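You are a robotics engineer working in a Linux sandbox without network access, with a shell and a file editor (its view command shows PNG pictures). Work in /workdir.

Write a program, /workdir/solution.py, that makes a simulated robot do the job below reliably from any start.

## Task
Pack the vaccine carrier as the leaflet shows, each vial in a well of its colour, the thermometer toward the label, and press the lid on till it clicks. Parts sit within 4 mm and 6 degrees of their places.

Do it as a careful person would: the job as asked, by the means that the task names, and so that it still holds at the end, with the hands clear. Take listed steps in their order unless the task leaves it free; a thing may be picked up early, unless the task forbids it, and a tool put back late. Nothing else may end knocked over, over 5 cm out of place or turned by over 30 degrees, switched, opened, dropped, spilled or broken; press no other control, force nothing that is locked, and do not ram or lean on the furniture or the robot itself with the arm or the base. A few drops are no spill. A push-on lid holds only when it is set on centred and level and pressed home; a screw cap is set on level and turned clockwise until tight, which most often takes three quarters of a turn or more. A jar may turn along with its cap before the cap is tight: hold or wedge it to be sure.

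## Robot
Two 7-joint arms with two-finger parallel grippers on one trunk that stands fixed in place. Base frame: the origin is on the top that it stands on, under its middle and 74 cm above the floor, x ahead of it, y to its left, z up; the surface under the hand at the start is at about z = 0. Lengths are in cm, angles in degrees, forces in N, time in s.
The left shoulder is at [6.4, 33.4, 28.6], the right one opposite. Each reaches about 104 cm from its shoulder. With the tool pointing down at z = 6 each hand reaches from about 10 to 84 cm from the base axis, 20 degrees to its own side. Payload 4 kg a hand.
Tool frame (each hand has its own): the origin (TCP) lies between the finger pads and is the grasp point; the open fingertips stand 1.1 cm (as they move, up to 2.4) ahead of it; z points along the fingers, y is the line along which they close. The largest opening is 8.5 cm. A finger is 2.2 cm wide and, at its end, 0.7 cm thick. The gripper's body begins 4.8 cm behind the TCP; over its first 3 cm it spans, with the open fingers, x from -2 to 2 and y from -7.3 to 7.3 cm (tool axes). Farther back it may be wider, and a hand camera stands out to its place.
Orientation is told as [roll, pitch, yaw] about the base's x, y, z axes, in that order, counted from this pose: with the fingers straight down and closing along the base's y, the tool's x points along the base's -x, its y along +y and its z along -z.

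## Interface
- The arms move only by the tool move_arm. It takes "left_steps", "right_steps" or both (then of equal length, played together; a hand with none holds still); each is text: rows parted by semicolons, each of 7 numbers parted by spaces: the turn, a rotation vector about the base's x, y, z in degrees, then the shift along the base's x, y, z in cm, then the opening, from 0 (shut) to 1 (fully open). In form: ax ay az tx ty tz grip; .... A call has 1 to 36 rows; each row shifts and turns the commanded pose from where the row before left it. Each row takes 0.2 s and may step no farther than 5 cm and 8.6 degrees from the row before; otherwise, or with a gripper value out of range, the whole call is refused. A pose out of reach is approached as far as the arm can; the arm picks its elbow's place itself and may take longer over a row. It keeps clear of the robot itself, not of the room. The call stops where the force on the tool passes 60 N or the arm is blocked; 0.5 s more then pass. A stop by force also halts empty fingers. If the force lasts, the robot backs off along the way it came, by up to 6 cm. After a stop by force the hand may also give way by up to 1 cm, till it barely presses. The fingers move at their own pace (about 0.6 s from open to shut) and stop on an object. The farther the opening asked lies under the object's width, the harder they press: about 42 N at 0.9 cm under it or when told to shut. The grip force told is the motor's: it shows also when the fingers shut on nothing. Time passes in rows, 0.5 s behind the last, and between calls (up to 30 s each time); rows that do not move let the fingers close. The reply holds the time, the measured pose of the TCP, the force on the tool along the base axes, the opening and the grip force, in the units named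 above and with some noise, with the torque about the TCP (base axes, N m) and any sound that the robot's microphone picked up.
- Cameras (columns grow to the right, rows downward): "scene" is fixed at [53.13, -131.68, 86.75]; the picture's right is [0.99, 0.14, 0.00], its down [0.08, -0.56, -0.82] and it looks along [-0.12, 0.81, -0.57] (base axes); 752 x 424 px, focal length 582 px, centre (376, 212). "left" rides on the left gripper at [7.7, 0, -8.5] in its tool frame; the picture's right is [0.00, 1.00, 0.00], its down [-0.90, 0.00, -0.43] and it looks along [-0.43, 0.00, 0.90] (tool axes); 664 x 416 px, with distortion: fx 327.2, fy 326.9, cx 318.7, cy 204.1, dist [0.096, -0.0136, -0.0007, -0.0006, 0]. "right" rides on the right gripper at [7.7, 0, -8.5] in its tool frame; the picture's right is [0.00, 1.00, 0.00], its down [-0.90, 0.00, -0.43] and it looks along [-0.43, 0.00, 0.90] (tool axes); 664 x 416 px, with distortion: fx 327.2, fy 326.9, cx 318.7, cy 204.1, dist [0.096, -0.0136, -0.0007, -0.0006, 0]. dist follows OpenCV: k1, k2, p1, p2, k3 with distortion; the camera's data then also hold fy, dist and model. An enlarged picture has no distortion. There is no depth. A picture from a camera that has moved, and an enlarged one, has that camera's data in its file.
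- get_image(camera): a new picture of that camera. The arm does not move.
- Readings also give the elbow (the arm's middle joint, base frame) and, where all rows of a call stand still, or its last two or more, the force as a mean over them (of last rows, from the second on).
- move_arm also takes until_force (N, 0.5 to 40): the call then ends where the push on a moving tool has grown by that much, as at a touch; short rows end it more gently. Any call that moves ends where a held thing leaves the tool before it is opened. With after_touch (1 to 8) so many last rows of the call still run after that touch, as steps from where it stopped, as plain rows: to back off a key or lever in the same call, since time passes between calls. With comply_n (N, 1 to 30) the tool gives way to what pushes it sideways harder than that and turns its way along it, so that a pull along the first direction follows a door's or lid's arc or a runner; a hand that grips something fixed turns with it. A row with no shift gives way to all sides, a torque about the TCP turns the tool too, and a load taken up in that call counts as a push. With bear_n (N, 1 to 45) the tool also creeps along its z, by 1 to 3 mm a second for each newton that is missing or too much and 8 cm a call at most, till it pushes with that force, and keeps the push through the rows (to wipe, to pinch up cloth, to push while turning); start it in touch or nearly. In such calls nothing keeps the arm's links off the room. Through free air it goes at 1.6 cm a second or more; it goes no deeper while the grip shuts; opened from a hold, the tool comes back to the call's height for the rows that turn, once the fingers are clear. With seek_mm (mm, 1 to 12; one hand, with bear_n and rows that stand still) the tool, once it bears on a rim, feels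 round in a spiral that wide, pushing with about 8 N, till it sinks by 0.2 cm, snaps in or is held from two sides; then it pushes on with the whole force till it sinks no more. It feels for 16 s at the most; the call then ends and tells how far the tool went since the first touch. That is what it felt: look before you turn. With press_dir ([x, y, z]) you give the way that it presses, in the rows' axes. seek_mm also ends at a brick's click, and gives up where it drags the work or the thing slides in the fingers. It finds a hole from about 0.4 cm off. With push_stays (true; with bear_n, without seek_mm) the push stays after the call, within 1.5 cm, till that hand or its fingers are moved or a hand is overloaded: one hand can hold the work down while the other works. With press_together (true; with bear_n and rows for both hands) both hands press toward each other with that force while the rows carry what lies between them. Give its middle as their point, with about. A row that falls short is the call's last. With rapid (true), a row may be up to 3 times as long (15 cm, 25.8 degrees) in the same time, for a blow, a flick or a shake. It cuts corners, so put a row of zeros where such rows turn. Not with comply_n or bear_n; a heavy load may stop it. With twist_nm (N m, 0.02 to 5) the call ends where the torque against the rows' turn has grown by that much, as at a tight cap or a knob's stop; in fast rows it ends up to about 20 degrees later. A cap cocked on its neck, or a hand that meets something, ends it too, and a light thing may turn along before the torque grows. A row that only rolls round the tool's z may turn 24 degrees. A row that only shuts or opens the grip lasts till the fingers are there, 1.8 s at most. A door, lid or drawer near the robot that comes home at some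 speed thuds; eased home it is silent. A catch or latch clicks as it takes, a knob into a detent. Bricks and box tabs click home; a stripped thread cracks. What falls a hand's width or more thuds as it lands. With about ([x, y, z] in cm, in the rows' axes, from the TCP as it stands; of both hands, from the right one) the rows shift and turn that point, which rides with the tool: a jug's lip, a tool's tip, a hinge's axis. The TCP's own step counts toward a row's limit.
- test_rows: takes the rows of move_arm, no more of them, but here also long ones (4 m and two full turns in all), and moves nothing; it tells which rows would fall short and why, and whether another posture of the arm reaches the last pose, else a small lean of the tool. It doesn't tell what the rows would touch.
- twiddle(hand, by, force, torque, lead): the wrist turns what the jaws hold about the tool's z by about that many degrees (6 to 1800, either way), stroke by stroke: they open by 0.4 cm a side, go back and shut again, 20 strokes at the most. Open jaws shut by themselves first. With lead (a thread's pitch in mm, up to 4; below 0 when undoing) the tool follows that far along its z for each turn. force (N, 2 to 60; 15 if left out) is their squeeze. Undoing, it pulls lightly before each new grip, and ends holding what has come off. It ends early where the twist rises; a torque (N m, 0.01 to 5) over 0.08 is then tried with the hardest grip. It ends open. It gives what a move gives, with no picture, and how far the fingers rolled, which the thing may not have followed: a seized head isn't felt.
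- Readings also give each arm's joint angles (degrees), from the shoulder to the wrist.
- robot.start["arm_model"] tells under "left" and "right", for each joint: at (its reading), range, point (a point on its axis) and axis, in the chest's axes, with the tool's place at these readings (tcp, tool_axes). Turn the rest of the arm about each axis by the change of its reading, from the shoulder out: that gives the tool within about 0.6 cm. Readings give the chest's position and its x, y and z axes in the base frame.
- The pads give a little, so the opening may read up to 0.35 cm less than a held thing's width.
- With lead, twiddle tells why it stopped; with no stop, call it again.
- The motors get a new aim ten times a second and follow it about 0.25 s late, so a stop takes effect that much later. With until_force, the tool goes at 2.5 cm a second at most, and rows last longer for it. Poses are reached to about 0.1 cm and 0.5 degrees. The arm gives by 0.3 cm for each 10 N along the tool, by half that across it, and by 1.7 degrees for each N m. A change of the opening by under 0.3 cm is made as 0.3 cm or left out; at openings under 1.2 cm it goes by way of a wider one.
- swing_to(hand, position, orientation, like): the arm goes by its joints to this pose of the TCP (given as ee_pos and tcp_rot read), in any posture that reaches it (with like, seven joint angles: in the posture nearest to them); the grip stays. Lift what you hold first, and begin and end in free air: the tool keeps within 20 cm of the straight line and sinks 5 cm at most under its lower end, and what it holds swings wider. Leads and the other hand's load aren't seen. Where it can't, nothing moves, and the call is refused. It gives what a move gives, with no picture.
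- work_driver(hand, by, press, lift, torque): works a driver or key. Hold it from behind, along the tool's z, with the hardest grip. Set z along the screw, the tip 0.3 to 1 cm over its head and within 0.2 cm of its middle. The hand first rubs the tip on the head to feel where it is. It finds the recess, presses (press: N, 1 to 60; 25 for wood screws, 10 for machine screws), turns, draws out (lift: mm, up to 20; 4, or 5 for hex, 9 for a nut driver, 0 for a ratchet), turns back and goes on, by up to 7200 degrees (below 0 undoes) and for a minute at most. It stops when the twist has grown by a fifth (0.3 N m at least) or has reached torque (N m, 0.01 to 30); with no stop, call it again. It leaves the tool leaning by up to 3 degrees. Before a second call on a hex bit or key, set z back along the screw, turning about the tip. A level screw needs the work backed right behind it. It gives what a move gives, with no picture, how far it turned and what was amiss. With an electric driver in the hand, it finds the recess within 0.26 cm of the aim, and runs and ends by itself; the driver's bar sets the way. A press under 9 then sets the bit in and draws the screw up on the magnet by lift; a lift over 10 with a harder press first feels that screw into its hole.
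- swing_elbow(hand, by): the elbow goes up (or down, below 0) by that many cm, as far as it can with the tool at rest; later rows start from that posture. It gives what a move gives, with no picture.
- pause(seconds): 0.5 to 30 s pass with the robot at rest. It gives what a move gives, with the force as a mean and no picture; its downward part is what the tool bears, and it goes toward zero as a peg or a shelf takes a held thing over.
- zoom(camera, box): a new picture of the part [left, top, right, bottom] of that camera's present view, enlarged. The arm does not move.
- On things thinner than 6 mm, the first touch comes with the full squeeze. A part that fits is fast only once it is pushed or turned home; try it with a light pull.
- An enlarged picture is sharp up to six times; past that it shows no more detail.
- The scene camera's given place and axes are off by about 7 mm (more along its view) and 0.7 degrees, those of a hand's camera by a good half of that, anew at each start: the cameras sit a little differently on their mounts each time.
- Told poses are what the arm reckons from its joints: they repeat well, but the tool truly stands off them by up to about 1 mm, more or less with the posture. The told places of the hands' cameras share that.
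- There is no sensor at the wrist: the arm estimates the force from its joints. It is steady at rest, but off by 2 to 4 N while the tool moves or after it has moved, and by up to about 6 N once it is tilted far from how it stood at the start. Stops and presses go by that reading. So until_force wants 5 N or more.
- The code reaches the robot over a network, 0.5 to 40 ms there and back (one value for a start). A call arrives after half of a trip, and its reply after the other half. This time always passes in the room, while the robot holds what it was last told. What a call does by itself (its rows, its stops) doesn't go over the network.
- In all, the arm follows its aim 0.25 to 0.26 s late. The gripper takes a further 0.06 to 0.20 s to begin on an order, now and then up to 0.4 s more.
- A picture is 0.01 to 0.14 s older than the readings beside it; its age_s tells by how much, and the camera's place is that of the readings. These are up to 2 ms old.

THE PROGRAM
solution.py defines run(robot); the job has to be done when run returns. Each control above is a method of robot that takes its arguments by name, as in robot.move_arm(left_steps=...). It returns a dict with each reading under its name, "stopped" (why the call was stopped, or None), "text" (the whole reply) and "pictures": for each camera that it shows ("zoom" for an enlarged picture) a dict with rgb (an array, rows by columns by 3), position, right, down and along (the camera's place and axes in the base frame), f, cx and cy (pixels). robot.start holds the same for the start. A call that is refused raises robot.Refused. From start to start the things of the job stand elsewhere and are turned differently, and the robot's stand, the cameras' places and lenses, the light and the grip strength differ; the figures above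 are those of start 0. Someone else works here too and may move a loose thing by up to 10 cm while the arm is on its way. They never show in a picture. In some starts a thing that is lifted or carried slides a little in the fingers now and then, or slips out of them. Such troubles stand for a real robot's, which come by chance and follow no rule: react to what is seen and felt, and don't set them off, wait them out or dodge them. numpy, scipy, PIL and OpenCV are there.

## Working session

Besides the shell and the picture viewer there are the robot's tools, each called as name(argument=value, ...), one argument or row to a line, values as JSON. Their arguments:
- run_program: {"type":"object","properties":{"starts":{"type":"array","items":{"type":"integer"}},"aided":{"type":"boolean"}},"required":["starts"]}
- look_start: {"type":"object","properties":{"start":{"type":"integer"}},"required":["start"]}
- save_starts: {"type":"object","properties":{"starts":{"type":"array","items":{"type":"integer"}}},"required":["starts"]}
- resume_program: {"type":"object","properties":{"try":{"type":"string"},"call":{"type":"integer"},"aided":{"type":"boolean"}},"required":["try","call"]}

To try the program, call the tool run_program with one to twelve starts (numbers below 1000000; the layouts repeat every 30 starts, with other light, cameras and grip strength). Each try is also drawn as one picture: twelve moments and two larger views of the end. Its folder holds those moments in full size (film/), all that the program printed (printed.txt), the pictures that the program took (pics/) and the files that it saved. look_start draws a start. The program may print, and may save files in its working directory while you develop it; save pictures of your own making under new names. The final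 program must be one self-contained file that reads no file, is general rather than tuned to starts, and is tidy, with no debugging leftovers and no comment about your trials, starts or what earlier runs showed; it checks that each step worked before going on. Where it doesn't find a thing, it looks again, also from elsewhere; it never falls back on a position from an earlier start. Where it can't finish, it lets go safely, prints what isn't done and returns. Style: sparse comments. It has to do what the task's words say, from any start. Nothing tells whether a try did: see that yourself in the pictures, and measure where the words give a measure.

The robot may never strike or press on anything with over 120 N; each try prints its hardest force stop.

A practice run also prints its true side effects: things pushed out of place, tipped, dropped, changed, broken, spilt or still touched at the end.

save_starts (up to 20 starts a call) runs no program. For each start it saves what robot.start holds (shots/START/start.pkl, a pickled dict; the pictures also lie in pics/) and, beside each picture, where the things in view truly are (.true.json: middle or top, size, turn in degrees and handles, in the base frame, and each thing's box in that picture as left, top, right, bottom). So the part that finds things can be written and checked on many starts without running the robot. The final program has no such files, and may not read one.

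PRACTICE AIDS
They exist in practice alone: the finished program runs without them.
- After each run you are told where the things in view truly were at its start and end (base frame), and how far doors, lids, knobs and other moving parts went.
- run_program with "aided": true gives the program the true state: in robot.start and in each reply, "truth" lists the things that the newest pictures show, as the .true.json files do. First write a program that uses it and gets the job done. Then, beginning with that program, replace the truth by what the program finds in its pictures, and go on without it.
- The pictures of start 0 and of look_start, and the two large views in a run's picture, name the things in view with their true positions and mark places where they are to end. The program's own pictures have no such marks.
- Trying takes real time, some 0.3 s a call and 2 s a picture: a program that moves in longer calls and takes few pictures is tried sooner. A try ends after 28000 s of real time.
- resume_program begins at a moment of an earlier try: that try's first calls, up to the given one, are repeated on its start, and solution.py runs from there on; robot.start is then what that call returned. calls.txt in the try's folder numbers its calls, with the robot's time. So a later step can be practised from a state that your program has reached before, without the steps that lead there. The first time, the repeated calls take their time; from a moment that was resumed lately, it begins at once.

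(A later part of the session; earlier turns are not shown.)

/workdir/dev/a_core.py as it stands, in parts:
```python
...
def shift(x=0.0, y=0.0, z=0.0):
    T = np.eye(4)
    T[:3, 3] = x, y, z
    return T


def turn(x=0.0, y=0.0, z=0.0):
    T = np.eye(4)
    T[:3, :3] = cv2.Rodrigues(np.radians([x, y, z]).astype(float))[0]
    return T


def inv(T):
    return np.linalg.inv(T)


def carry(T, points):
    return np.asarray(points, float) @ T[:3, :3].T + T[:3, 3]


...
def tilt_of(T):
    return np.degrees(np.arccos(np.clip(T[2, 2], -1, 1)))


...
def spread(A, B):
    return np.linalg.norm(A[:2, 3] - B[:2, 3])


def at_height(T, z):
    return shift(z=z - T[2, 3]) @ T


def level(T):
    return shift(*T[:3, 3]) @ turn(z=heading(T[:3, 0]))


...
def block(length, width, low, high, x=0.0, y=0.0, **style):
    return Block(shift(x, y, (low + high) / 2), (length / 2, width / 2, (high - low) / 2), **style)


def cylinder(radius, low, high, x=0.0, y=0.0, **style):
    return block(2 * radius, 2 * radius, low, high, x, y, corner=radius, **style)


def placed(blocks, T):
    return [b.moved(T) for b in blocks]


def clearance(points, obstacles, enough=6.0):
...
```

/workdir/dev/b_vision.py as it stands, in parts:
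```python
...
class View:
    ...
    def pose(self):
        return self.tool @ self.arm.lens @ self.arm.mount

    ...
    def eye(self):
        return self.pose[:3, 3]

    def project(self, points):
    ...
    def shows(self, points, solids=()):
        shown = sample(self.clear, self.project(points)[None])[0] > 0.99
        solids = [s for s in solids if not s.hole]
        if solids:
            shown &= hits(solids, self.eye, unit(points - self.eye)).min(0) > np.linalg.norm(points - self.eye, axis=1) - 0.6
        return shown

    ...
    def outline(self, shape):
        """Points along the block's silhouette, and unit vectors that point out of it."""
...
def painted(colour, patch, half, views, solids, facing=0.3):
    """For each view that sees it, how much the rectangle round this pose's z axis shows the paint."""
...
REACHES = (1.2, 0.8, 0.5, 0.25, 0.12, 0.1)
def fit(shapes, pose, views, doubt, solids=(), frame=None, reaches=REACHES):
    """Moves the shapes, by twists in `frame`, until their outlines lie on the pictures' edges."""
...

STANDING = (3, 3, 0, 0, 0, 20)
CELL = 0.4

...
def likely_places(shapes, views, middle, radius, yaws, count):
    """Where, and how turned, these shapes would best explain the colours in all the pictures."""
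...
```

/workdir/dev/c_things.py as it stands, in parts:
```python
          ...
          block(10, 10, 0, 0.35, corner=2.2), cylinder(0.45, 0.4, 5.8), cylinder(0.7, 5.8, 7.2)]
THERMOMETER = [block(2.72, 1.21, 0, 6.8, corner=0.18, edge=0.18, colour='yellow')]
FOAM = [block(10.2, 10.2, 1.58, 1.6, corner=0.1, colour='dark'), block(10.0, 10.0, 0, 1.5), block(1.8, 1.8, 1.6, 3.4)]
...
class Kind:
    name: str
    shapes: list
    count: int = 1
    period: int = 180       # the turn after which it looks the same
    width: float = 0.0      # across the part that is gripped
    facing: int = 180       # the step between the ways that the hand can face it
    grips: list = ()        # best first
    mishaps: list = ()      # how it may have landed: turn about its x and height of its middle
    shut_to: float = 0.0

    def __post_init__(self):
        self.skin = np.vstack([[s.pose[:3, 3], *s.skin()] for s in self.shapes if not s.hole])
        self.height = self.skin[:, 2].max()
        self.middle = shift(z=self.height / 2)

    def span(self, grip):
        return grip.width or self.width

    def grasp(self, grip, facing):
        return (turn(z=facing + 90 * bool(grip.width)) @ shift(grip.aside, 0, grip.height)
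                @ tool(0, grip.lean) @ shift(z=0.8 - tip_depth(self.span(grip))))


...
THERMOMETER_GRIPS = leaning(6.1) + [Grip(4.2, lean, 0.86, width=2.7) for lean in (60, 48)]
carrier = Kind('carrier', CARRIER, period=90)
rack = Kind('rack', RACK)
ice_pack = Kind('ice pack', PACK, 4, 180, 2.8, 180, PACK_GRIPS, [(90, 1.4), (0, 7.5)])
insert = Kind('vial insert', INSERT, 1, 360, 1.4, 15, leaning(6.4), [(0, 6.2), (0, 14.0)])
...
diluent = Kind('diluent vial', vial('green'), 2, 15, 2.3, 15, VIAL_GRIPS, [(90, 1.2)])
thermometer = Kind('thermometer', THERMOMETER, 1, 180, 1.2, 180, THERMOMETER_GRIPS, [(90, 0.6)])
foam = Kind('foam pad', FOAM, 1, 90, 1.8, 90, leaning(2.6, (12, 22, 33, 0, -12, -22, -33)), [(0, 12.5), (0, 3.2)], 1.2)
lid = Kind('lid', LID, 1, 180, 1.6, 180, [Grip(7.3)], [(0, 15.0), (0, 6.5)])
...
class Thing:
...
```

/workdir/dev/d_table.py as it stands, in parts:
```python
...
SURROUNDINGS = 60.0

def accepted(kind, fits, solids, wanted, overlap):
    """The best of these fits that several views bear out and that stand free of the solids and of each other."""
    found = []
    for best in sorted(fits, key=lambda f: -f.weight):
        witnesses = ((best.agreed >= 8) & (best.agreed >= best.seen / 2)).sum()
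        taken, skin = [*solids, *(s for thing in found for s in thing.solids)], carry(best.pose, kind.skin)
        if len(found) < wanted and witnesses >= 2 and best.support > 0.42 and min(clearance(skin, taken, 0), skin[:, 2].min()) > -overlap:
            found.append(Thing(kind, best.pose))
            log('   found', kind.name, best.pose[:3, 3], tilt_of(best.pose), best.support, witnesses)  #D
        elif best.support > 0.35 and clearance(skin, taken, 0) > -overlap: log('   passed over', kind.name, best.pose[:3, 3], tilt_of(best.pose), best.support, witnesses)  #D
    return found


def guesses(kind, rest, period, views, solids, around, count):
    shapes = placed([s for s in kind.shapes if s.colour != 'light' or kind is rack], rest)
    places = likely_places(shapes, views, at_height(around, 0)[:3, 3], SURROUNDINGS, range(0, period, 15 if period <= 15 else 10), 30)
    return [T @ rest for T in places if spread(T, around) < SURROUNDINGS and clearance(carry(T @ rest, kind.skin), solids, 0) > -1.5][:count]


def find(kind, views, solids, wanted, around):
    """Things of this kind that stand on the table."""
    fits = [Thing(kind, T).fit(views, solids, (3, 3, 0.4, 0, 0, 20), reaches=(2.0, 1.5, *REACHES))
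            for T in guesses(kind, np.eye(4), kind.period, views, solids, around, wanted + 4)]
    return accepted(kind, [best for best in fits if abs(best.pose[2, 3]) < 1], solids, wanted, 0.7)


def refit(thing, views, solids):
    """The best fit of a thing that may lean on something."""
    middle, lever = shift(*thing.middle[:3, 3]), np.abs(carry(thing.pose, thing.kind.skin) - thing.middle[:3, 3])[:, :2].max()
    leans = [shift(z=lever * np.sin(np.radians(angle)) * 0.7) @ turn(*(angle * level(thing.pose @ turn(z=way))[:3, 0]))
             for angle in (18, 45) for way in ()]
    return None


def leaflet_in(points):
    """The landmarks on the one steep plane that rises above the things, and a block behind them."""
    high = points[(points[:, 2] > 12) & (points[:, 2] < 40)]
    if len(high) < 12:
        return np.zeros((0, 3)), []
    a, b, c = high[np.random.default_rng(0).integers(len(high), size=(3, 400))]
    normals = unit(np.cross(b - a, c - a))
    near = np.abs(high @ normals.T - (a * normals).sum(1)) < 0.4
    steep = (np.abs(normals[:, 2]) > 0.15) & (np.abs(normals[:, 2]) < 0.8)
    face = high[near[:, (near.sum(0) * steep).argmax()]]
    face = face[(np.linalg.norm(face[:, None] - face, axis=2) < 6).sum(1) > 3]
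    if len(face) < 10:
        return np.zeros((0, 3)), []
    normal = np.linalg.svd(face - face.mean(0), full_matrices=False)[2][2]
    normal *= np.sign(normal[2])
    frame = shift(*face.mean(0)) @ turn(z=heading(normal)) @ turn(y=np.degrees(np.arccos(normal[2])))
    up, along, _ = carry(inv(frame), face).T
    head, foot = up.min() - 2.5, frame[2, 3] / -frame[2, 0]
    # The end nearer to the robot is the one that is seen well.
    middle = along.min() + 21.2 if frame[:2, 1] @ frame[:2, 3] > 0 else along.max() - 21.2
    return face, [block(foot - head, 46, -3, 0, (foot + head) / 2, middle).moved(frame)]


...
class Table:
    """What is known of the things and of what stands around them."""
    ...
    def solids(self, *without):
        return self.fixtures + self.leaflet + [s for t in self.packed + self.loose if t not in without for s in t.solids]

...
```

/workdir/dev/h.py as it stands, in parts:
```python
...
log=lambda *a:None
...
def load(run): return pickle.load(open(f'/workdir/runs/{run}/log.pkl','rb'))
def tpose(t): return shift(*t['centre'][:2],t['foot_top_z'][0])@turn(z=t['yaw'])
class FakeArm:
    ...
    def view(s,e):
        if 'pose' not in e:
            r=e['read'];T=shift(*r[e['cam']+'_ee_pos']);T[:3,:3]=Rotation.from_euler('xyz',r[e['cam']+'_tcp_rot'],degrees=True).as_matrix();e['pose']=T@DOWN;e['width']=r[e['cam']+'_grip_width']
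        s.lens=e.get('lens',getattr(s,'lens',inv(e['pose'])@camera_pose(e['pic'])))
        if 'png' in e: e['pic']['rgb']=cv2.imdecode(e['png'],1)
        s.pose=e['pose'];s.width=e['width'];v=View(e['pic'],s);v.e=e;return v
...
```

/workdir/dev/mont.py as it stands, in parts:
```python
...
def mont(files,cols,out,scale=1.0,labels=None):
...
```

run_program(
  starts=[0,1,3,5,7,10],
  aided=true,
)

```text
start 0: the program ran to its end; ended at 290 s after 184 calls; force stops 0; side effects: vc pack was dropped, not set down; vc pack was dropped, not set down; vc pack was dropped, not set down; picture: runs/039_start0/film.png
truly, at the start (base frame, cm): ice pack middle [48.8, -23.4, 5.2], turned 51.0 degrees; ice pack middle [53.4, -27.2, 5.2], turned 51.0 degrees; ice pack middle [58.0, -57.1, 4.8], turned -44.0 degrees; ice pack middle [46.6, -50.0, 4.8], turned -49.0 degrees; vial insert middle [13.1, -7.0, 3.6], turned -28.0 degrees; vaccine vial middle [9.2, 2.5, 2.5], turned 22.0 degrees; vaccine vial middle [16.9, 14.0, 2.5], turned 66.0 degrees; diluent vial middle [13.7, -27.5, 2.5], turned -5.0 degrees; diluent vial middle [22.4, 1.5, 2.5], turned 18.0 degrees; thermometer middle [10.7, 9.1, 3.4], turned -14.0 degrees; foam pad middle [24.0, -42.3, 1.7], turned -159.0 degrees; carrier lid middle [43.5, 7.6, 4.6], turned -142.0 degrees; ice pack rack middle [55.7, -29.1, 1.3], turned -39.0 degrees; vaccine carrier middle [31.5, -18.0, 4.9], turned -45.0 degrees; leaflet middle [73.3, -18.6, 13.3], turned -53.0 degrees
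truly, at the end (base frame, cm): ice pack middle [48.3, -23.3, 5.3], turned 51.0 degrees; ice pack middle [47.5, -31.6, 5.4], turned 52.0 degrees; ice pack middle [58.0, -57.0, 4.8], turned -46.0 degrees; ice pack middle [40.6, -39.3, 4.8], turned -55.0 degrees; vial insert middle [13.1, -7.0, 3.6], turned -28.0 degrees; vaccine vial middle [12.3, 0.5, 1.2], turned 61.0 degrees; vaccine vial middle [16.9, 14.0, 2.5], turned 66.0 degrees; diluent vial middle [13.7, -27.5, 2.5], turned -5.0 degrees; diluent vial middle [24.7, -5.8, 1.2], turned 6.0 degrees; thermometer middle [3.3, 10.7, 0.6], turned 52.0 degrees; foam pad middle [24.0, -42.3, 1.7], turned -159.0 degrees; carrier lid middle [43.5, 7.6, 4.6], turned -142.0 degrees

start 1: the program ran to its end; ended at 279 s after 176 calls; force stops 0; side effects: none; picture: runs/039_start1/film.png
truly, at the start (base frame, cm): ice pack middle [49.1, -25.0, 5.2], turned 53.0 degrees; ice pack middle [53.8, -28.7, 5.2], turned 53.0 degrees; ice pack middle [58.6, -32.3, 5.2], turned 53.0 degrees; ice pack middle [62.2, -51.4, 4.8], turned 76.0 degrees; vial insert middle [9.3, -13.3, 3.6], turned -48.0 degrees; vaccine vial middle [42.4, -8.2, 2.5], turned -18.0 degrees; vaccine vial middle [22.6, 10.0, 2.5], turned -154.0 degrees; diluent vial middle [26.8, 6.0, 2.5], turned 72.0 degrees; thermometer middle [11.1, -0.9, 3.4], turned 9.0 degrees; foam pad middle [30.7, -45.7, 1.7], turned -23.0 degrees; carrier lid middle [38.0, 16.0, 4.6], turned 47.0 degrees; ice pack rack middle [56.2, -30.5, 1.3], turned -37.0 degrees; vaccine carrier middle [31.5, -18.0, 4.9], turned -45.0 degrees
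truly, at the end (base frame, cm): ice pack middle [48.9, -25.4, 5.2], turned 52.0 degrees; ice pack middle [53.8, -28.8, 5.2], turned 52.0 degrees; ice pack middle [58.5, -32.3, 5.2], turned 53.0 degrees; ice pack middle [69.7, -52.9, 1.4], turned 77.0 degrees; vial insert middle [9.3, -13.3, 3.6], turned -48.0 degrees; vaccine vial middle [51.1, 1.0, 1.2], turned -45.0 degrees; vaccine vial middle [22.6, 10.0, 2.5], turned -154.0 degrees; diluent vial middle [19.4, -5.4, 2.5], turned -148.0 degrees; diluent vial middle [23.5, 2.6, 1.2], turned -50.0 degrees; thermometer middle [13.0, -6.6, 0.8], turned 2.0 degrees; foam pad middle [30.7, -45.7, 1.7], turned -23.0 degrees; carrier lid middle [38.1, 16.1, 4.6], turned 46.0 degrees; vaccine carrier middle [31.5, -18.0, 4.9], turned -45.0 degrees

start 3: the program ran to its end; ended at 296 s after 186 calls; force stops 0; side effects: none; picture: runs/039_start3/film.png
truly, at the start (base frame, cm): ice pack middle [67.8, -39.0, 4.8], turned -148.0 degrees; ice pack middle [53.1, -41.0, 4.8], turned -54.0 degrees; ice pack middle [57.8, -25.3, 5.2], turned 52.0 degrees; ice pack middle [62.5, -29.0, 5.2], turned 52.0 degrees; vial insert middle [14.5, 2.6, 3.6], turned -22.0 degrees; vaccine vial middle [9.8, 11.6, 2.5], turned 162.0 degrees; vaccine vial middle [4.2, 22.2, 2.5], turned -133.0 degrees; diluent vial middle [32.7, 23.7, 2.5], turned -35.0 degrees; diluent vial middle [25.5, 20.4, 2.5], turned 32.0 degrees; thermometer middle [19.7, 11.2, 3.4], turned 41.0 degrees; foam pad middle [23.8, -33.3, 1.7], turned 45.0 degrees; carrier lid middle [44.1, 13.3, 4.6], turned -53.0 degrees; ice pack rack middle [55.4, -23.4, 1.3], turned -38.0 degrees; vaccine carrier middle [31.5, -11.0, 4.9], turned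 -45.0 degrees; leaflet middle [71.5, -11.8, 13.3], turned -50.0 degrees
truly, at the end (base frame, cm): ice pack middle [65.9, -40.1, 4.8], turned -149.0 degrees; ice pack middle [43.2, -39.0, 1.4], turned -59.0 degrees; ice pack middle [56.7, -26.5, 5.2], turned 53.0 degrees; ice pack middle [65.7, -32.0, 3.2], turned 42.0 degrees; vial insert middle [14.5, 2.6, 3.6], turned -22.0 degrees; vaccine vial middle [11.7, 14.2, 1.2], turned 161.0 degrees; vaccine vial middle [4.2, 22.2, 2.5], turned -133.0 degrees; diluent vial middle [32.7, 23.7, 2.5], turned -35.0 degrees; diluent vial middle [17.7, 28.3, 1.2], turned 35.0 degrees; thermometer middle [20.8, 8.5, 0.6], turned 32.0 degrees; foam pad middle [23.8, -33.3, 1.7], turned 45.0 degrees; carrier lid middle [44.1, 13.3, 4.6], turned -53.0 degrees; vaccine carrier middle [31.5, -11.0, 4.9], turned -45.0 degrees

start 5: the program ran to its end; ended at 265 s after 167 calls; force stops 0; side effects: none; picture: runs/039_start5/film.png
truly, at the start (base frame, cm): ice pack middle [50.2, -16.2, 5.2], turned 47.0 degrees; ice pack middle [47.5, 2.0, 4.8], turned 58.0 degrees; ice pack middle [59.0, -24.4, 5.2], turned 47.0 degrees; ice pack middle [61.7, -42.8, 4.8], turned -7.0 degrees; vial insert middle [20.1, 2.9, 3.6], turned -38.0 degrees; vaccine vial middle [8.6, 10.8, 2.5], turned 79.0 degrees; vaccine vial middle [26.4, -26.0, 2.5], turned 136.0 degrees; diluent vial middle [24.7, 12.0, 2.5], turned -164.0 degrees; diluent vial middle [38.3, 2.2, 2.5], turned 162.0 degrees; thermometer middle [11.9, 6.9, 3.4], turned 9.0 degrees; foam pad middle [47.3, -32.6, 1.7], turned -160.0 degrees; carrier lid middle [41.9, 20.0, 4.6], turned -55.0 degrees; vaccine carrier middle [31.5, -11.0, 4.9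], turned -45.0 degrees; leaflet middle [73.6, -11.6, 13.3], turned -51.0 degrees; ice pack rack middle [56.8, -22.4, 1.3], turned -43.0 degrees
truly, at the end (base frame, cm): ice pack middle [51.6, -19.3, 4.0], turned 47.0 degrees; ice pack middle [47.7, 2.1, 4.8], turned 56.0 degrees; ice pack middle [59.1, -24.4, 5.2], turned 49.0 degrees; ice pack middle [61.5, -42.9, 4.8], turned -4.0 degrees; vial insert middle [20.2, 3.1, 3.6], turned -38.0 degrees; vaccine vial middle [8.6, 10.8, 2.5], turned 79.0 degrees; vaccine vial middle [26.4, -26.0, 2.5], turned 136.0 degrees; diluent vial middle [36.6, 6.3, 1.2], turned -121.0 degrees; diluent vial middle [39.0, 1.1, 2.5], turned 176.0 degrees; thermometer middle [20.7, -1.0, 2.8], turned 102.0 degrees; foam pad middle [47.3, -32.6, 1.7], turned -160.0 degrees; carrier lid middle [41.9, 20.0, 4.6], turned -55.0 degrees; vaccine carrier middle [31.5, -11.0, 4.9], turned -45.0 degrees

start 7: the program ran to its end; ended at 291 s after 178 calls; force stops 0; side effects: none; picture: runs/039_start7/film.png
truly, at the start (base frame, cm): ice pack middle [50.1, -22.8, 5.2], turned 42.0 degrees; ice pack middle [67.8, -44.9, 4.8], turned -60.0 degrees; ice pack middle [58.1, -31.7, 5.2], turned 42.0 degrees; ice pack middle [60.1, -49.3, 4.8], turned 155.0 degrees; vial insert middle [13.0, -4.2, 3.6], turned 123.0 degrees; vaccine vial middle [24.7, 14.8, 2.5], turned 180.0 degrees; vaccine vial middle [53.2, -3.3, 2.5], turned -169.0 degrees; diluent vial middle [13.5, -29.4, 2.5], turned -42.0 degrees; diluent vial middle [33.5, 22.0, 2.5], turned -4.0 degrees; thermometer middle [17.4, 12.9, 3.4], turned -4.0 degrees; foam pad middle [41.5, -40.4, 1.7], turned 85.0 degrees; carrier lid middle [42.7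, 9.2, 4.6], turned -43.0 degrees; vaccine carrier middle [31.5, -18.0, 4.9], turned -45.0 degrees; ice pack rack middle [56.1, -29.5, 1.3], turned -48.0 degrees; leaflet middle [73.6, -18.6, 13.3], turned -51.0 degrees
truly, at the end (base frame, cm): ice pack middle [44.6, -35.4, 1.4], turned -46.0 degrees; ice pack middle [67.7, -44.3, 4.8], turned -62.0 degrees; ice pack middle [54.8, -24.5, 4.0], turned 35.0 degrees; ice pack middle [59.9, -49.3, 4.8], turned 153.0 degrees; vial insert middle [13.0, -4.2, 3.6], turned 123.0 degrees; vaccine vial middle [27.2, 5.6, 1.2], turned 138.0 degrees; vaccine vial middle [53.2, -3.3, 2.5], turned -169.0 degrees; diluent vial middle [22.4, -31.9, 2.5], turned -51.0 degrees; diluent vial middle [33.5, 22.0, 2.5], turned -4.0 degrees; thermometer middle [18.9, 9.3, 3.4], turned -6.0 degrees; foam pad middle [40.2, -58.5, 1.7], turned 8.0 degrees; carrier lid middle [42.8, 9.2, 4.6], turned -43.0 degrees; vaccine carrier middle [31.4, -18.0, 4.9], turned -45.0 degrees; ice pack rack middle [56.2, -29.5, 1.3], turned -48.0 degrees; leaflet middle [73.6, -18.6, 13.3], turned -51.0 degrees

start 10: the program ran to its end; ended at 244 s after 154 calls; force stops 0; side effects: none; picture: runs/039_start10/film.png
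truly, at the start (base frame, cm): ice pack middle [46.9, -26.2, 5.2], turned 43.0 degrees; ice pack middle [51.0, -30.5, 5.2], turned 43.0 degrees; ice pack middle [55.2, -34.9, 5.2], turned 43.0 degrees; ice pack middle [65.8, -45.6, 4.8], turned -8.0 degrees; vial insert middle [10.4, -11.6, 3.6], turned 150.0 degrees; vaccine vial middle [42.8, -16.9, 2.5], turned 141.0 degrees; vaccine vial middle [16.5, -0.5, 2.5], turned 38.0 degrees; diluent vial middle [16.0, 14.3, 2.5], turned -124.0 degrees; diluent vial middle [56.4, -0.3, 2.5], turned 152.0 degrees; thermometer middle [13.8, 7.4, 3.4], turned 42.0 degrees; foam pad middle [39.9, -52.9, 1.7], turned 58.0 degrees; carrier lid middle [35.2, 8.5, 4.6], turned -51.0 degrees; ice pack rack middle [53.1, -32.7, 1.3], turned -47.0 degrees; vaccine carrier middle [27.9, -21.6, 4.9], turned -45.0 degrees; leaflet middle [70.4, -22.8, 13.3], turned -50.0 degrees
truly, at the end (base frame, cm): ice pack middle [46.2, -26.9, 5.2], turned 43.0 degrees; ice pack middle [51.1, -30.5, 5.2], turned 43.0 degrees; ice pack middle [54.2, -35.9, 5.2], turned 43.0 degrees; ice pack middle [60.6, -46.3, 4.8], turned 5.0 degrees; vial insert middle [10.4, -11.6, 3.6], turned 150.0 degrees; vaccine vial middle [42.8, -16.9, 2.5], turned 141.0 degrees; vaccine vial middle [20.1, -0.2, 1.2], turned 91.0 degrees; diluent vial middle [16.0, 14.3, 2.5], turned -124.0 degrees; diluent vial middle [57.4, -4.3, 1.3], turned -165.0 degrees; thermometer middle [13.7, 7.3, 3.4], turned 35.0 degrees; foam pad middle [39.9, -52.9, 1.7], turned 58.0 degrees; carrier lid middle [35.2, 8.5, 4.6], turned -51.0 degrees; vaccine carrier middle [27.9, -21.6, 4.9], turned -45.0 degrees
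```

```bash
cd /workdir/dev && for s in 0 1 3 5 7 10; do echo == $s; grep -E "^(STATE|skip|SWEEP)" ../runs/039_start$s/log.txt | cut -c1-110; done; git status 2>/dev/null | head -1; grep -n "def refit" -A6 d_table.py
```

```text
== 0
SWEEP 34
STATE ice pack [48.3, -23.3, 5.3] 51.0 10 [0.3, 10.2] 41
STATE ice pack [47.5, -31.6, 5.4] 52.0 36 [-0.2, 10.9] 45
STATE ice pack [58.0, -57.0, 4.8] -46.0 0 [0.0, 9.5] 49
STATE ice pack [40.6, -39.3, 4.8] -55.0 0 [0.0, 9.5] 49
STATE vaccine vial [12.3, 0.5, 1.2] 61.0 90 [-0.4, 2.8] 49
STATE diluent vial [24.7, -5.8, 1.2] 6.0 90 [0.0, 2.4] 49
STATE thermometer [3.3, 10.7, 0.6] 52.0 90 [0.0, 1.2] 49
== 1
SWEEP 34
STATE ice pack [48.9, -25.4, 5.2] 52.0 0 [0.4, 9.9] 41
STATE ice pack [53.8, -28.8, 5.2] 52.0 0 [0.4, 9.9] 41
STATE ice pack [58.5, -32.3, 5.2] 53.0 0 [0.4, 9.9] 41
STATE ice pack [69.7, -52.9, 1.4] 77.0 90 [0.0, 2.8] 41
STATE vaccine vial [51.1, 1.0, 1.2] -45.0 90 [-0.4, 2.8] 44
STATE diluent vial [23.5, 2.6, 1.2] -50.0 90 [-0.2, 2.7] 44
STATE thermometer [13.0, -6.6, 0.8] 2.0 87 [0.0, 1.7] 44
== 3
SWEEP 34
STATE ice pack [65.9, -40.1, 4.8] -149.0 0 [0.0, 9.5] 41
STATE ice pack [43.2, -39.0, 1.4] -59.0 90 [0.0, 2.8] 41
STATE ice pack [56.7, -26.5, 5.2] 53.0 0 [0.4, 9.9] 45
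STATE ice pack [65.7, -32.0, 3.2] 42.0 110 [-0.1, 6.5] 45
STATE vaccine vial [11.7, 14.2, 1.2] 161.0 90 [0.0, 2.4] 49
STATE diluent vial [17.7, 28.3, 1.2] 35.0 90 [-0.4, 2.8] 49
STATE thermometer [20.8, 8.5, 0.6] 32.0 90 [0.0, 1.2] 49
== 5
skip the vaccine vial does not sit well in the fingers
SWEEP 34
STATE ice pack [51.6, -19.3, 4.0] 47.0 90 [2.6, 5.4] 41
STATE ice pack [47.7, 2.1, 4.8] 56.0 0 [0.0, 9.5] 45
STATE ice pack [59.1, -24.4, 5.2] 49.0 0 [0.4, 9.9] 45
STATE ice pack [61.5, -42.9, 4.8] -4.0 0 [0.0, 9.5] 45
STATE diluent vial [36.6, 6.3, 1.2] -121.0 90 [-0.5, 2.9] 45
STATE thermometer [20.7, -1.0, 2.8] 102.0 90 [2.2, 3.4] 45
== 7
SWEEP 34
STATE ice pack [44.6, -35.4, 1.4] -46.0 90 [0.0, 2.8] 41
STATE ice pack [67.7, -44.3, 4.8] -62.0 0 [0.0, 9.5] 45
STATE ice pack [54.8, -24.5, 4.0] 35.0 90 [2.6, 5.4] 45
STATE ice pack [59.9, -49.3, 4.8] 153.0 0 [0.0, 9.5] 49
STATE vaccine vial [27.2, 5.6, 1.2] 138.0 90 [-0.1, 2.5] 49
STATE thermometer [18.9, 9.3, 3.4] -6.0 0 [0.0, 6.8] 49
== 10
SWEEP 34
STATE ice pack [46.2, -26.9, 5.2] 43.0 0 [0.4, 9.9] 41
STATE ice pack [51.1, -30.5, 5.2] 43.0 0 [0.4, 9.9] 41
STATE ice pack [54.2, -35.9, 5.2] 43.0 0 [0.4, 9.9] 41
STATE ice pack [60.6, -46.3, 4.8] 5.0 0 [0.0, 9.5] 41
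STATE vaccine vial [20.1, -0.2, 1.2] 91.0 90 [-0.3, 2.8] 41
STATE diluent vial [57.4, -4.3, 1.3] -165.0 88 [-0.5, 3.0] 41
STATE thermometer [13.7, 7.3, 3.4] 35.0 0 [0.0, 6.8] 41
35:def refit(thing, views, solids):
36-    """The best fit of a thing that may lean on something."""
37-    middle, lever = shift(*thing.middle[:3, 3]), np.abs(carry(thing.pose, thing.kind.skin) - thing.middle[:3, 3])[:, :2].max()
38-    leans = [shift(z=lever * np.sin(np.radians(angle)) * 0.7) @ turn(*(angle * level(thing.pose @ turn(z=way))[:3, 0]))
39-             for angle in (18, 45) for way in ()]
40-    return None
41-
```

```bash
cd /workdir/dev && cat t15.py && python3 - <<'E'
s=open('d_table.py').read()
a=s.index("def accepted(");b=s.index("def leaflet_in")
s=s[:a]+'''def guesses(kind, rest, period, views, solids, around, count):
    shapes = placed([s for s in kind.shapes if s.colour != 'light' or kind is rack], rest)
    places = likely_places(shapes, views, at_height(around, 0)[:3, 3], SURROUNDINGS, range(0, period, 15 if period <= 15 else 10), 30)
    return [T @ rest for T in places if spread(T, around) < SURROUNDINGS
            and clearance(carry(T @ rest @ kind.middle, np.zeros((1, 3))), solids, 1) > 0][:count]


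def standing(kind, views, solids, wanted, around):
    """Fits of things of this kind that stand on the table."""
    fits = [Thing(kind, T).fit(views, solids, (3, 3, 0.4, 0, 0, 20), reaches=(2.0, 1.5, *REACHES))
            for T in guesses(kind, np.eye(4), kind.period, views, solids, around, wanted + 4)]
    return [best for best in fits if abs(best.pose[2, 3]) < 1]


def fallen(kind, views, solids, wanted, around):
    """Fits of things of this kind that have toppled or landed on something."""
    starts = []
    for tip, height in kind.mishaps:
        rest = shift(z=height) @ turn(x=tip) @ inv(kind.middle)
        for T in guesses(kind, rest, 180 if kind is ice_pack else 360 if tip else kind.period, views, solids, around, wanted + 1):
            middle = level(T @ kind.middle)
            leans = itertools.product((0, 90, 180, 270), (25, 55)) if kind is ice_pack else ()
            starts += [T, *(middle @ shift(z=lean / 25) @ turn(z=way) @ turn(x=lean) @ inv(middle) @ T for way, lean in leans)]
    rough = [Thing(kind, T).fit(views, solids, TUMBLED, reaches=(2.5, 2.0, 1.5, 1.0, 0.5)) for T in starts]
    return [Thing(kind, best.pose).fit(views, solids, TUMBLED) for best in sorted(rough, key=lambda f: -f.weight)[:4 * wanted + 2]]


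def accepted(kind, fits, solids, wanted):
    """The best of these fits that several views bear out and that stand free of the solids and of each other."""
    found = []
    for best in sorted(fits, key=lambda f: -f.weight * (1 if tilt_of(f.pose) < 0.01 else 0.8)):
        witnesses = ((best.agreed >= 8) & (best.agreed >= best.seen / 2)).sum()
        taken, skin = [*solids, *(s for thing in found for s in thing.solids)], carry(best.pose, kind.skin)
        free = clearance(skin, taken, 0) > -0.6 and skin[:, 2].min() > -1
        if len(found) < wanted and witnesses >= 2 and best.support > 0.42 and free:
            found.append(Thing(kind, best.pose))
            log('   found', kind.name, found[-1].middle[:3, 3], tilt_of(best.pose), best.support, witnesses)  #D
        elif best.support > 0.35 and free: log('   passed over', kind.name, (best.pose @ kind.middle)[:3, 3], tilt_of(best.pose), best.support, witnesses)  #D
    return found


'''+s[b:]
open('d_table.py','w').write(s)
s=open('b_vision.py').read()
s=s.replace("STANDING = (3, 3, 0, 0, 0, 20)\n","STANDING, TUMBLED = (3, 3, 0, 0, 0, 20), (3, 3, 2, 20, 20, 20)\n")
open('b_vision.py','w').write(s)
E
cat > t24.py <<'E'
from h import *
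import h,sys,time
KN={'ice pack':ice_pack,'vial insert':insert,'vaccine vial':vaccine,'diluent vial':diluent,'thermometer':thermometer,'foam pad':foam,'carrier lid':lid,'ice pack rack':rack}
def scene(run,ids):
    L=load(run);a=FakeArm(L[ids[0]]['table']);a.mount=L[ids[0]]['mount'];vs=[a.view(L[i]) for i in ids]
    tr={(t['name'],tuple(t['centre'])):t for i in ids for t in L[i]['truth']}.values()
    arms=[types.SimpleNamespace(shoulder=np.array([6.4,y,28.6]),base=[cylinder(5.2,0,20.6,6.4,y),cylinder(7,20.6,70,6.4,y)]) for y in(-33.4,33.4)]
    tb=Table(arms);tb.packed=[Thing(carrier,tpose(next(t for t in tr if t['name']=='vaccine carrier')))]
    return L,vs,list(tr),tb
def score(th,tr):
    ts=[t for t in tr if KN.get(t['name']) is th.kind]
    if not ts: return 'notruth'
    t=min(ts,key=lambda t:np.linalg.norm(th.middle[:3,3]-t['centre']))
    return f"{th.kind.name[:4]} e{np.linalg.norm(th.middle[:3,3]-t['centre']):.1f} t{tilt_of(th.pose):.0f}/{t.get('tilt',0)}"
if __name__=='__main__':
  for s in sys.argv[1:]:
    L,vs,tr,tb=scene(f'039_start{s}',range(34,41));C=tb.packed[0].pose;t0=time.time();out=[]
    for kind in (lid, ice_pack, insert, foam, thermometer, vaccine, diluent):
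        sol=tb.solids();fits=standing(kind,vs,sol,kind.count,C)
        good=accepted(kind,[f for f in fits if f.support>.7],sol,kind.count)
        if len(good)<kind.count:
            sol2=sol+[s for t in good for s in t.solids]
            good+=accepted(kind,fits+fallen(kind,vs,sol2,kind.count-len(good),C),sol2,kind.count-len(good))
        tb.loose+=good;out+=[score(t,tr) for t in good]+['MISSING '+kind.name]*(kind.count-len(good))
    r=accepted(rack,standing(rack,vs,tb.fixtures+tb.packed[0].solids,1,C),tb.packed[0].solids,1)
    print(s,f'{time.time()-t0:.0f}s',' | '.join(out+[score(t,tr) for t in r]),flush=True)
E
python3 t24.py 0 1 3 & python3 t24.py 5 7 10; wait
```

```text
import h
from t5 import *
P=lambda *a:print(*[np.round(x,2).tolist() if isinstance(x,(np.ndarray,float)) else x for x in a])
h.log=P
for run in sorted(glob.glob('../runs/015_*')):
    V,T,C=prep(run.split('/')[-1]);print(run[-7:],[t['centre'] for t in T if 'foam' in t['name']][:1])
    find(foam,V,placed(CARRIER,C),1,C)
L=load('017_start4');a=FakeArm(L[73]['table']);a.mount=L[73]['mount']
for i in (71,73,74,77,78,79):
    v=a.view(L[i]);t=tpose([t for t in L[i]['truth'] if 'foam' in t['name']][0]);f=Thing(foam,t@shift(.3,-.3)@turn(z=2)).fit([v],[],reaches=REACHES[1:]);P(i,(inv(t)@f.pose)[:2,3],f.support)
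V=[a.view(e) for e in L[81:95]];find(foam,V,[],1,shift(20,20))
5 19s lid e0.2 t0/0 | ice  e0.2 t0/0 | ice  e0.1 t0/0 | ice  e0.2 t0/0 | ice  e0.2 t91/90 | vial e0.2 t0/0 | foam e0.1 t0/0 | MISSING thermometer | vacc e0.2 t0/0 | vacc e0.3 t0/0 | dilu e0.2 t0/0 | dilu e0.4 t91/90
0 24s lid e0.2 t0/0 | ice  e0.1 t0/0 | ice  e0.2 t0/0 | ice  e0.1 t143/36 | ice  e0.2 t10/10 | vial e0.2 t0/0 | foam e0.1 t0/0 | MISSING thermometer | vacc e0.1 t0/0 | vacc e0.1 t91/90 | dilu e0.1 t0/0 | MISSING diluent vial | notruth
7 20s lid e0.2 t0/0 | ice  e0.3 t0/0 | ice  e0.2 t0/0 | ice  e0.2 t90/90 | MISSING ice pack | vial e0.1 t0/0 | foam e0.4 t0/0 | ther e0.2 t0/0 | vacc e0.3 t0/0 | vacc e0.2 t91/90 | dilu e0.2 t0/0 | dilu e0.1 t0/0 | notruth
1 17s lid e0.2 t0/0 | ice  e0.2 t0/0 | ice  e0.2 t0/0 | ice  e0.1 t0/0 | ice  e0.1 t93/90 | vial e0.1 t0/0 | foam e0.1 t0/0 | MISSING thermometer | vacc e0.2 t0/0 | MISSING vaccine vial | dilu e0.2 t89/90 | dilu e0.1 t0/0
10 13s lid e0.4 t0/0 | ice  e0.2 t0/0 | ice  e0.1 t0/0 | ice  e0.2 t0/0 | ice  e0.1 t0/0 | vial e0.0 t0/0 | foam e0.2 t0/0 | ther e0.2 t0/0 | vacc e0.1 t0/0 | vacc e0.2 t92/90 | dilu e0.1 t0/0 | MISSING diluent vial
3 21s lid e0.2 t0/0 | ice  e0.2 t0/0 | ice  e0.2 t0/0 | ice  e0.2 t90/90 | MISSING ice pack | vial e0.3 t0/0 | foam e0.2 t0/0 | MISSING thermometer | vacc e0.3 t82/90 | MISSING vaccine vial | dilu e0.2 t0/0 | dilu e0.2 t96/90 | rack e0.4 t0/0
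```

```bash
cd /workdir/dev && cat > t25.py <<'E'
from t24 import *
ims=[]
for s,name in((0,'thermometer'),(1,'thermometer'),(3,'thermometer'),(5,'thermometer'),(0,'diluent vial'),(1,'vaccine vial'),(10,'diluent vial'),(3,'vaccine vial')):
    L,vs,tr,tb=scene(f'039_start{s}',range(34,41));t=[t for t in tr if t['name']==name and t.get('tilt',0)>50][0];c=np.array([t['centre']])
    ok=sorted([v for v in vs if v.shows(c)[0]],key=lambda v:np.linalg.norm(v.eye-c))
    print(s,name,len(ok),end='; ')
    for v in (ok+ok)[:2]:
        p=v.project(c)[0];im=cv2.resize(cv2.getRectSubPix(v.raw[...,::-1].copy(),(90,90),(float(p[0]),float(p[1]))),(230,230),interpolation=cv2.INTER_CUBIC);cv2.putText(im,f'{s} {name[:4]}',(5,20),0,.6,(0,255,255),2);ims.append(im)
mont(ims,6,'m1.png',1)
E
python3 t25.py
```

```text
0 thermometer 3; 1 thermometer 2; 3 thermometer 3; 5 thermometer 4; 0 diluent vial 4; 1 vaccine vial 2; 10 diluent vial 5; 3 vaccine vial 3; 
```

View /workdir/dev/m1.png

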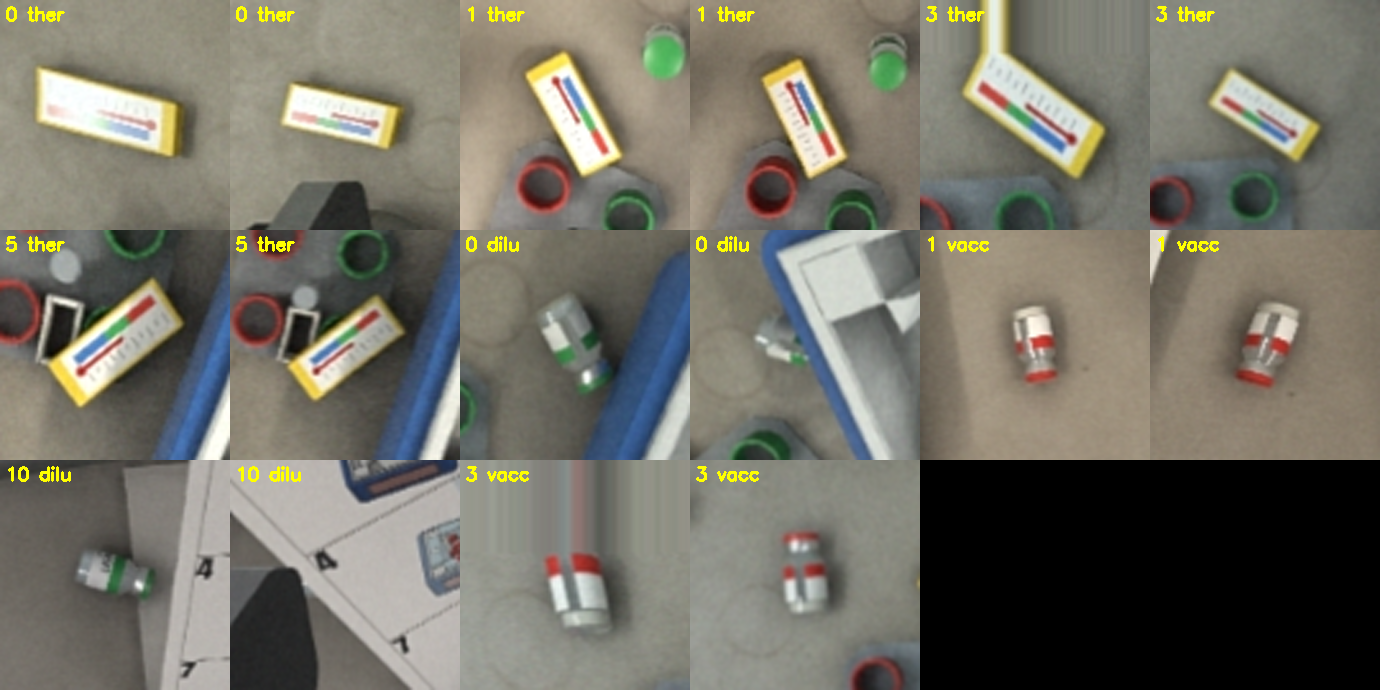

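```bash
cd /workdir/dev && python3 - <<'E'
def sub(f,a,b):
    s=open(f).read();assert s.count(a)==1,(f,a,s.count(a));open(f,'w').write(s.replace(a,b))
sub('c_things.py',"edge=0.18, colour='yellow')]","edge=0.18, colour='yellow'),\n               *(block(2.3, 0.01, 0.72, 6.6, y=y, colour='light') for y in (-0.61, 0.61))]")
s=open('d_table.py').read()
a=s.index("def guesses(");b=s.index("def leaflet_in")
s=s[:a]+'''def guesses(kind, rest, period, views, solids, around, count):
    shapes = placed([s for s in kind.shapes if s.colour != 'light' or tilt_of(rest) > 0] or kind.shapes, rest)
    places = likely_places(shapes, views, at_height(around, 0)[:3, 3], SURROUNDINGS, range(0, period, 15 if period <= 15 else 10), 40)
    return [T @ rest for T in places if spread(T, around) < SURROUNDINGS and clearance(carry(T @ rest, kind.skin), solids, 0) > -1.5][:count]


def standing(kind, views, solids, wanted, around):
    """Fits of things of this kind that stand on the table."""
    fits = [Thing(kind, T).fit(views, solids, (3, 3, 0.4, 0, 0, 20), reaches=(2.0, 1.5, *REACHES))
            for T in guesses(kind, np.eye(4), kind.period, views, solids, around, wanted + 4)]
    return [best for best in fits if abs(best.pose[2, 3]) < 1]


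def fallen(kind, views, solids, around):
    """Fits of a thing of this kind that has toppled or landed on something."""
    starts = []
    for tip, height in kind.mishaps:
        rest = shift(z=height) @ turn(x=tip) @ inv(kind.middle)
        for T in guesses(kind, rest, 360 if tip else kind.period, views, solids, around, 2 if kind is ice_pack else 4):
            middle = level(T @ kind.middle)
            leans = itertools.product((0, 90, 180, 270), (25, 55)) if kind is ice_pack else ()
            starts += [T, *(middle @ shift(z=lean / 25) @ turn(z=way) @ turn(x=lean) @ inv(middle) @ T for way, lean in leans)]
    rough = [Thing(kind, T).fit(views, solids, TUMBLED, reaches=(2.5, 2.0, 1.5, 1.0, 0.5)) for T in starts]
    return [right_way_up(kind, best.pose, views, solids) for best in sorted(rough, key=lambda f: -f.weight)[:4]]


def right_way_up(kind, pose, views, solids):
    """The best fit among the poses that share this one's outline."""
    def merit(best):
        others = [*solids, *placed(kind.shapes, best.pose)]
        shares = [(painted(colour, best.pose @ patch, half, views, others), sign) for colour, patch, half, sign in kind.marks]
        return best.weight + 0.4 * sum(sign * (np.median(seen) - 0.5) for seen, sign in shares if seen)

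    turns = {ice_pack: (0, 90, 180, 270), thermometer: (0, 180), vaccine: (0, 180), diluent: (0, 180)}.get(kind, (0,))
    pivot = shift(z=3.7) if kind.period <= 15 else kind.middle
    return max((Thing(kind, pose @ pivot @ turn(y=a) @ inv(pivot)).fit(views, solids, TUMBLED) for a in turns), key=merit)


def accepted(kind, fits, solids, wanted):
    """The best of these fits that several views bear out and that stand free of the solids and of each other."""
    found = []
    for best in sorted(fits, key=lambda f: -f.weight * (1 if tilt_of(f.pose) < 0.01 else 0.8)):
        witnesses = ((best.agreed >= 8) & (best.agreed >= best.seen / 2)).sum()
        taken, skin = [*solids, *(s for thing in found for s in thing.solids)], carry(best.pose, kind.skin)
        free = clearance(skin, taken, 0) > -0.6 and skin[:, 2].min() > -1
        if len(found) < wanted and witnesses >= 2 and best.support > 0.42 and free:
            found.append(Thing(kind, best.pose))
            log('   found', kind.name, found[-1].middle[:3, 3], tilt_of(best.pose), best.support, witnesses)  #D
        elif best.support > 0.35 and free and len(found) < wanted: log('   passed over', kind.name, (best.pose @ kind.middle)[:3, 3], tilt_of(best.pose), best.support, witnesses)  #D
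    return found


def find(kind, views, solids, wanted, around):
    """Where things of this kind stand or lie."""
    fits = standing(kind, views, solids, wanted, around)
    found = accepted(kind, [best for best in fits if best.support > 0.65], solids, wanted)
    while len(found) < wanted:
        taken = [*solids, *(s for thing in found for s in thing.solids)]
        more = accepted(kind, fits + fallen(kind, views, taken, around), taken, 1)
        if not more:
            break
        found += more
    return found


'''+s[b:]
open('d_table.py','w').write(s)
sub('c_things.py',"    shut_to: float = 0.0\n","    marks: list = ()        # patches that have (1) or lack (-1) a paint when it is the right way up\n    shut_to: float = 0.0\n")
sub('c_things.py',"PACK_GRIPS, [(90, 1.4), (0, 7.5)])","PACK_GRIPS, [(90, 1.4), (90, 4.2), (0, 7.5)], PACK_MARKS)")
sub('c_things.py',"[(90, 0.6)])","[(90, 0.6)], SCALE_MARKS)")
sub('c_things.py',"(0, 3.2)], 1.2)","(0, 3.2)], shut_to=1.2)")
sub('c_things.py',"carrier = Kind(","""PACK_MARKS = [('ice', shift(z=4.77) @ turn(y=a) @ shift(z=5.25 if a % 180 else 4.8), (0.4, 0.4), 1 if a else -1) for a in (0, 90, 180, 270)]
SCALE_MARKS = [('yellow', shift(z=z) @ turn(x=a) @ shift(z=0.62), (0.8, 0.05), sign) for z, sign in ((0.45, 1), (6.35, -1)) for a in (90, -90)]
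carrier = Kind(""")
s=open('t24.py').read()
a=s.index("        sol=tb.solids();fits");b=s.index("        tb.loose+=good")
s=s[:a]+"        good=find(kind,vs,tb.solids(),kind.count,C)\n"+s[b:]
s=s.replace("range(34,41))","range(34,41) if os.environ.get('FAR') else range(34,len(load(f'039_start{s}'))))").replace("    r=accepted(rack,standing(rack,vs,tb.fixtures+tb.packed[0].solids,1,C),tb.packed[0].solids,1)","    r=accepted(rack,standing(rack,vs,tb.fixtures+tb.packed[0].solids,1,C),tb.packed[0].solids,1);print([t.pose[:3,3].round(1) for t in r])")
open('t24.py','w').write(s)
E
python3 t24.py 0 1 3 & python3 t24.py 5 7 10; wait
```

```text
Traceback (most recent call last):
  File "/workdir/dev/t24.py", line 21, in <module>
    r=accepted(rack,standing(rack,vs,tb.fixtures+tb.packed[0].solids,1,C),tb.packed[0].solids,1);print([t.pose[:3,3].round(1) for t in r])
                    ~~~~~~~~^^^^^^^^^^^^^^^^^^^^^^^^^^^^^^^^^^^^^^^^^^^^^
  File "d_table", line 18, in standing
    im=v.raw[...,::-1].copy();m=v.clear<.5;im[m]=im[m]//2+np.array([60,0,60],np.uint8)
                     ^^^^^^^^^^^^^^^^^^^^^^^^^^^^^^^^^^^^^^^^^^^^^^^^^^^^^^^^^^^^^^^^^
  File "d_table", line 11, in guesses
    r=e['read'];T=shift(*r[e['cam']+'_ee_pos']);T[:3,:3]=Rotation.from_euler('xyz',r[e['cam']+'_tcp_rot'],degrees=True).as_matrix();e['pose']=T@DOWN;e['width']=r[e['cam']+'_grip_width']
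     ^^^^^^^^^^^^^^^^^^^^^^^^^^^^^^^^^^^^^^^^^^^^^^^^^^^^^^^^^^^^^^^^^^^^^^^^^^^^^^^^^^^^^^^^^^^^^^^^^^^^^^^^^^^^^^^^^^^^^^^^^
  File "b_vision", line 251, in likely_places
ValueError: max() iterable argument is empty
Traceback (most recent call last):
  File "/workdir/dev/t24.py", line 21, in <module>
    r=accepted(rack,standing(rack,vs,tb.fixtures+tb.packed[0].solids,1,C),tb.packed[0].solids,1);print([t.pose[:3,3].round(1) for t in r])
                    ~~~~~~~~^^^^^^^^^^^^^^^^^^^^^^^^^^^^^^^^^^^^^^^^^^^^^
  File "d_table", line 18, in standing
    im=v.raw[...,::-1].copy();m=v.clear<.5;im[m]=im[m]//2+np.array([60,0,60],np.uint8)
                     ^^^^^^^^^^^^^^^^^^^^^^^^^^^^^^^^^^^^^^^^^^^^^^^^^^^^^^^^^^^^^^^^^
  File "d_table", line 11, in guesses
    r=e['read'];T=shift(*r[e['cam']+'_ee_pos']);T[:3,:3]=Rotation.from_euler('xyz',r[e['cam']+'_tcp_rot'],degrees=True).as_matrix();e['pose']=T@DOWN;e['width']=r[e['cam']+'_grip_width']
     ^^^^^^^^^^^^^^^^^^^^^^^^^^^^^^^^^^^^^^^^^^^^^^^^^^^^^^^^^^^^^^^^^^^^^^^^^^^^^^^^^^^^^^^^^^^^^^^^^^^^^^^^^^^^^^^^^^^^^^^^^
  File "b_vision", line 251, in likely_places
ValueError: max() iterable argument is empty
```

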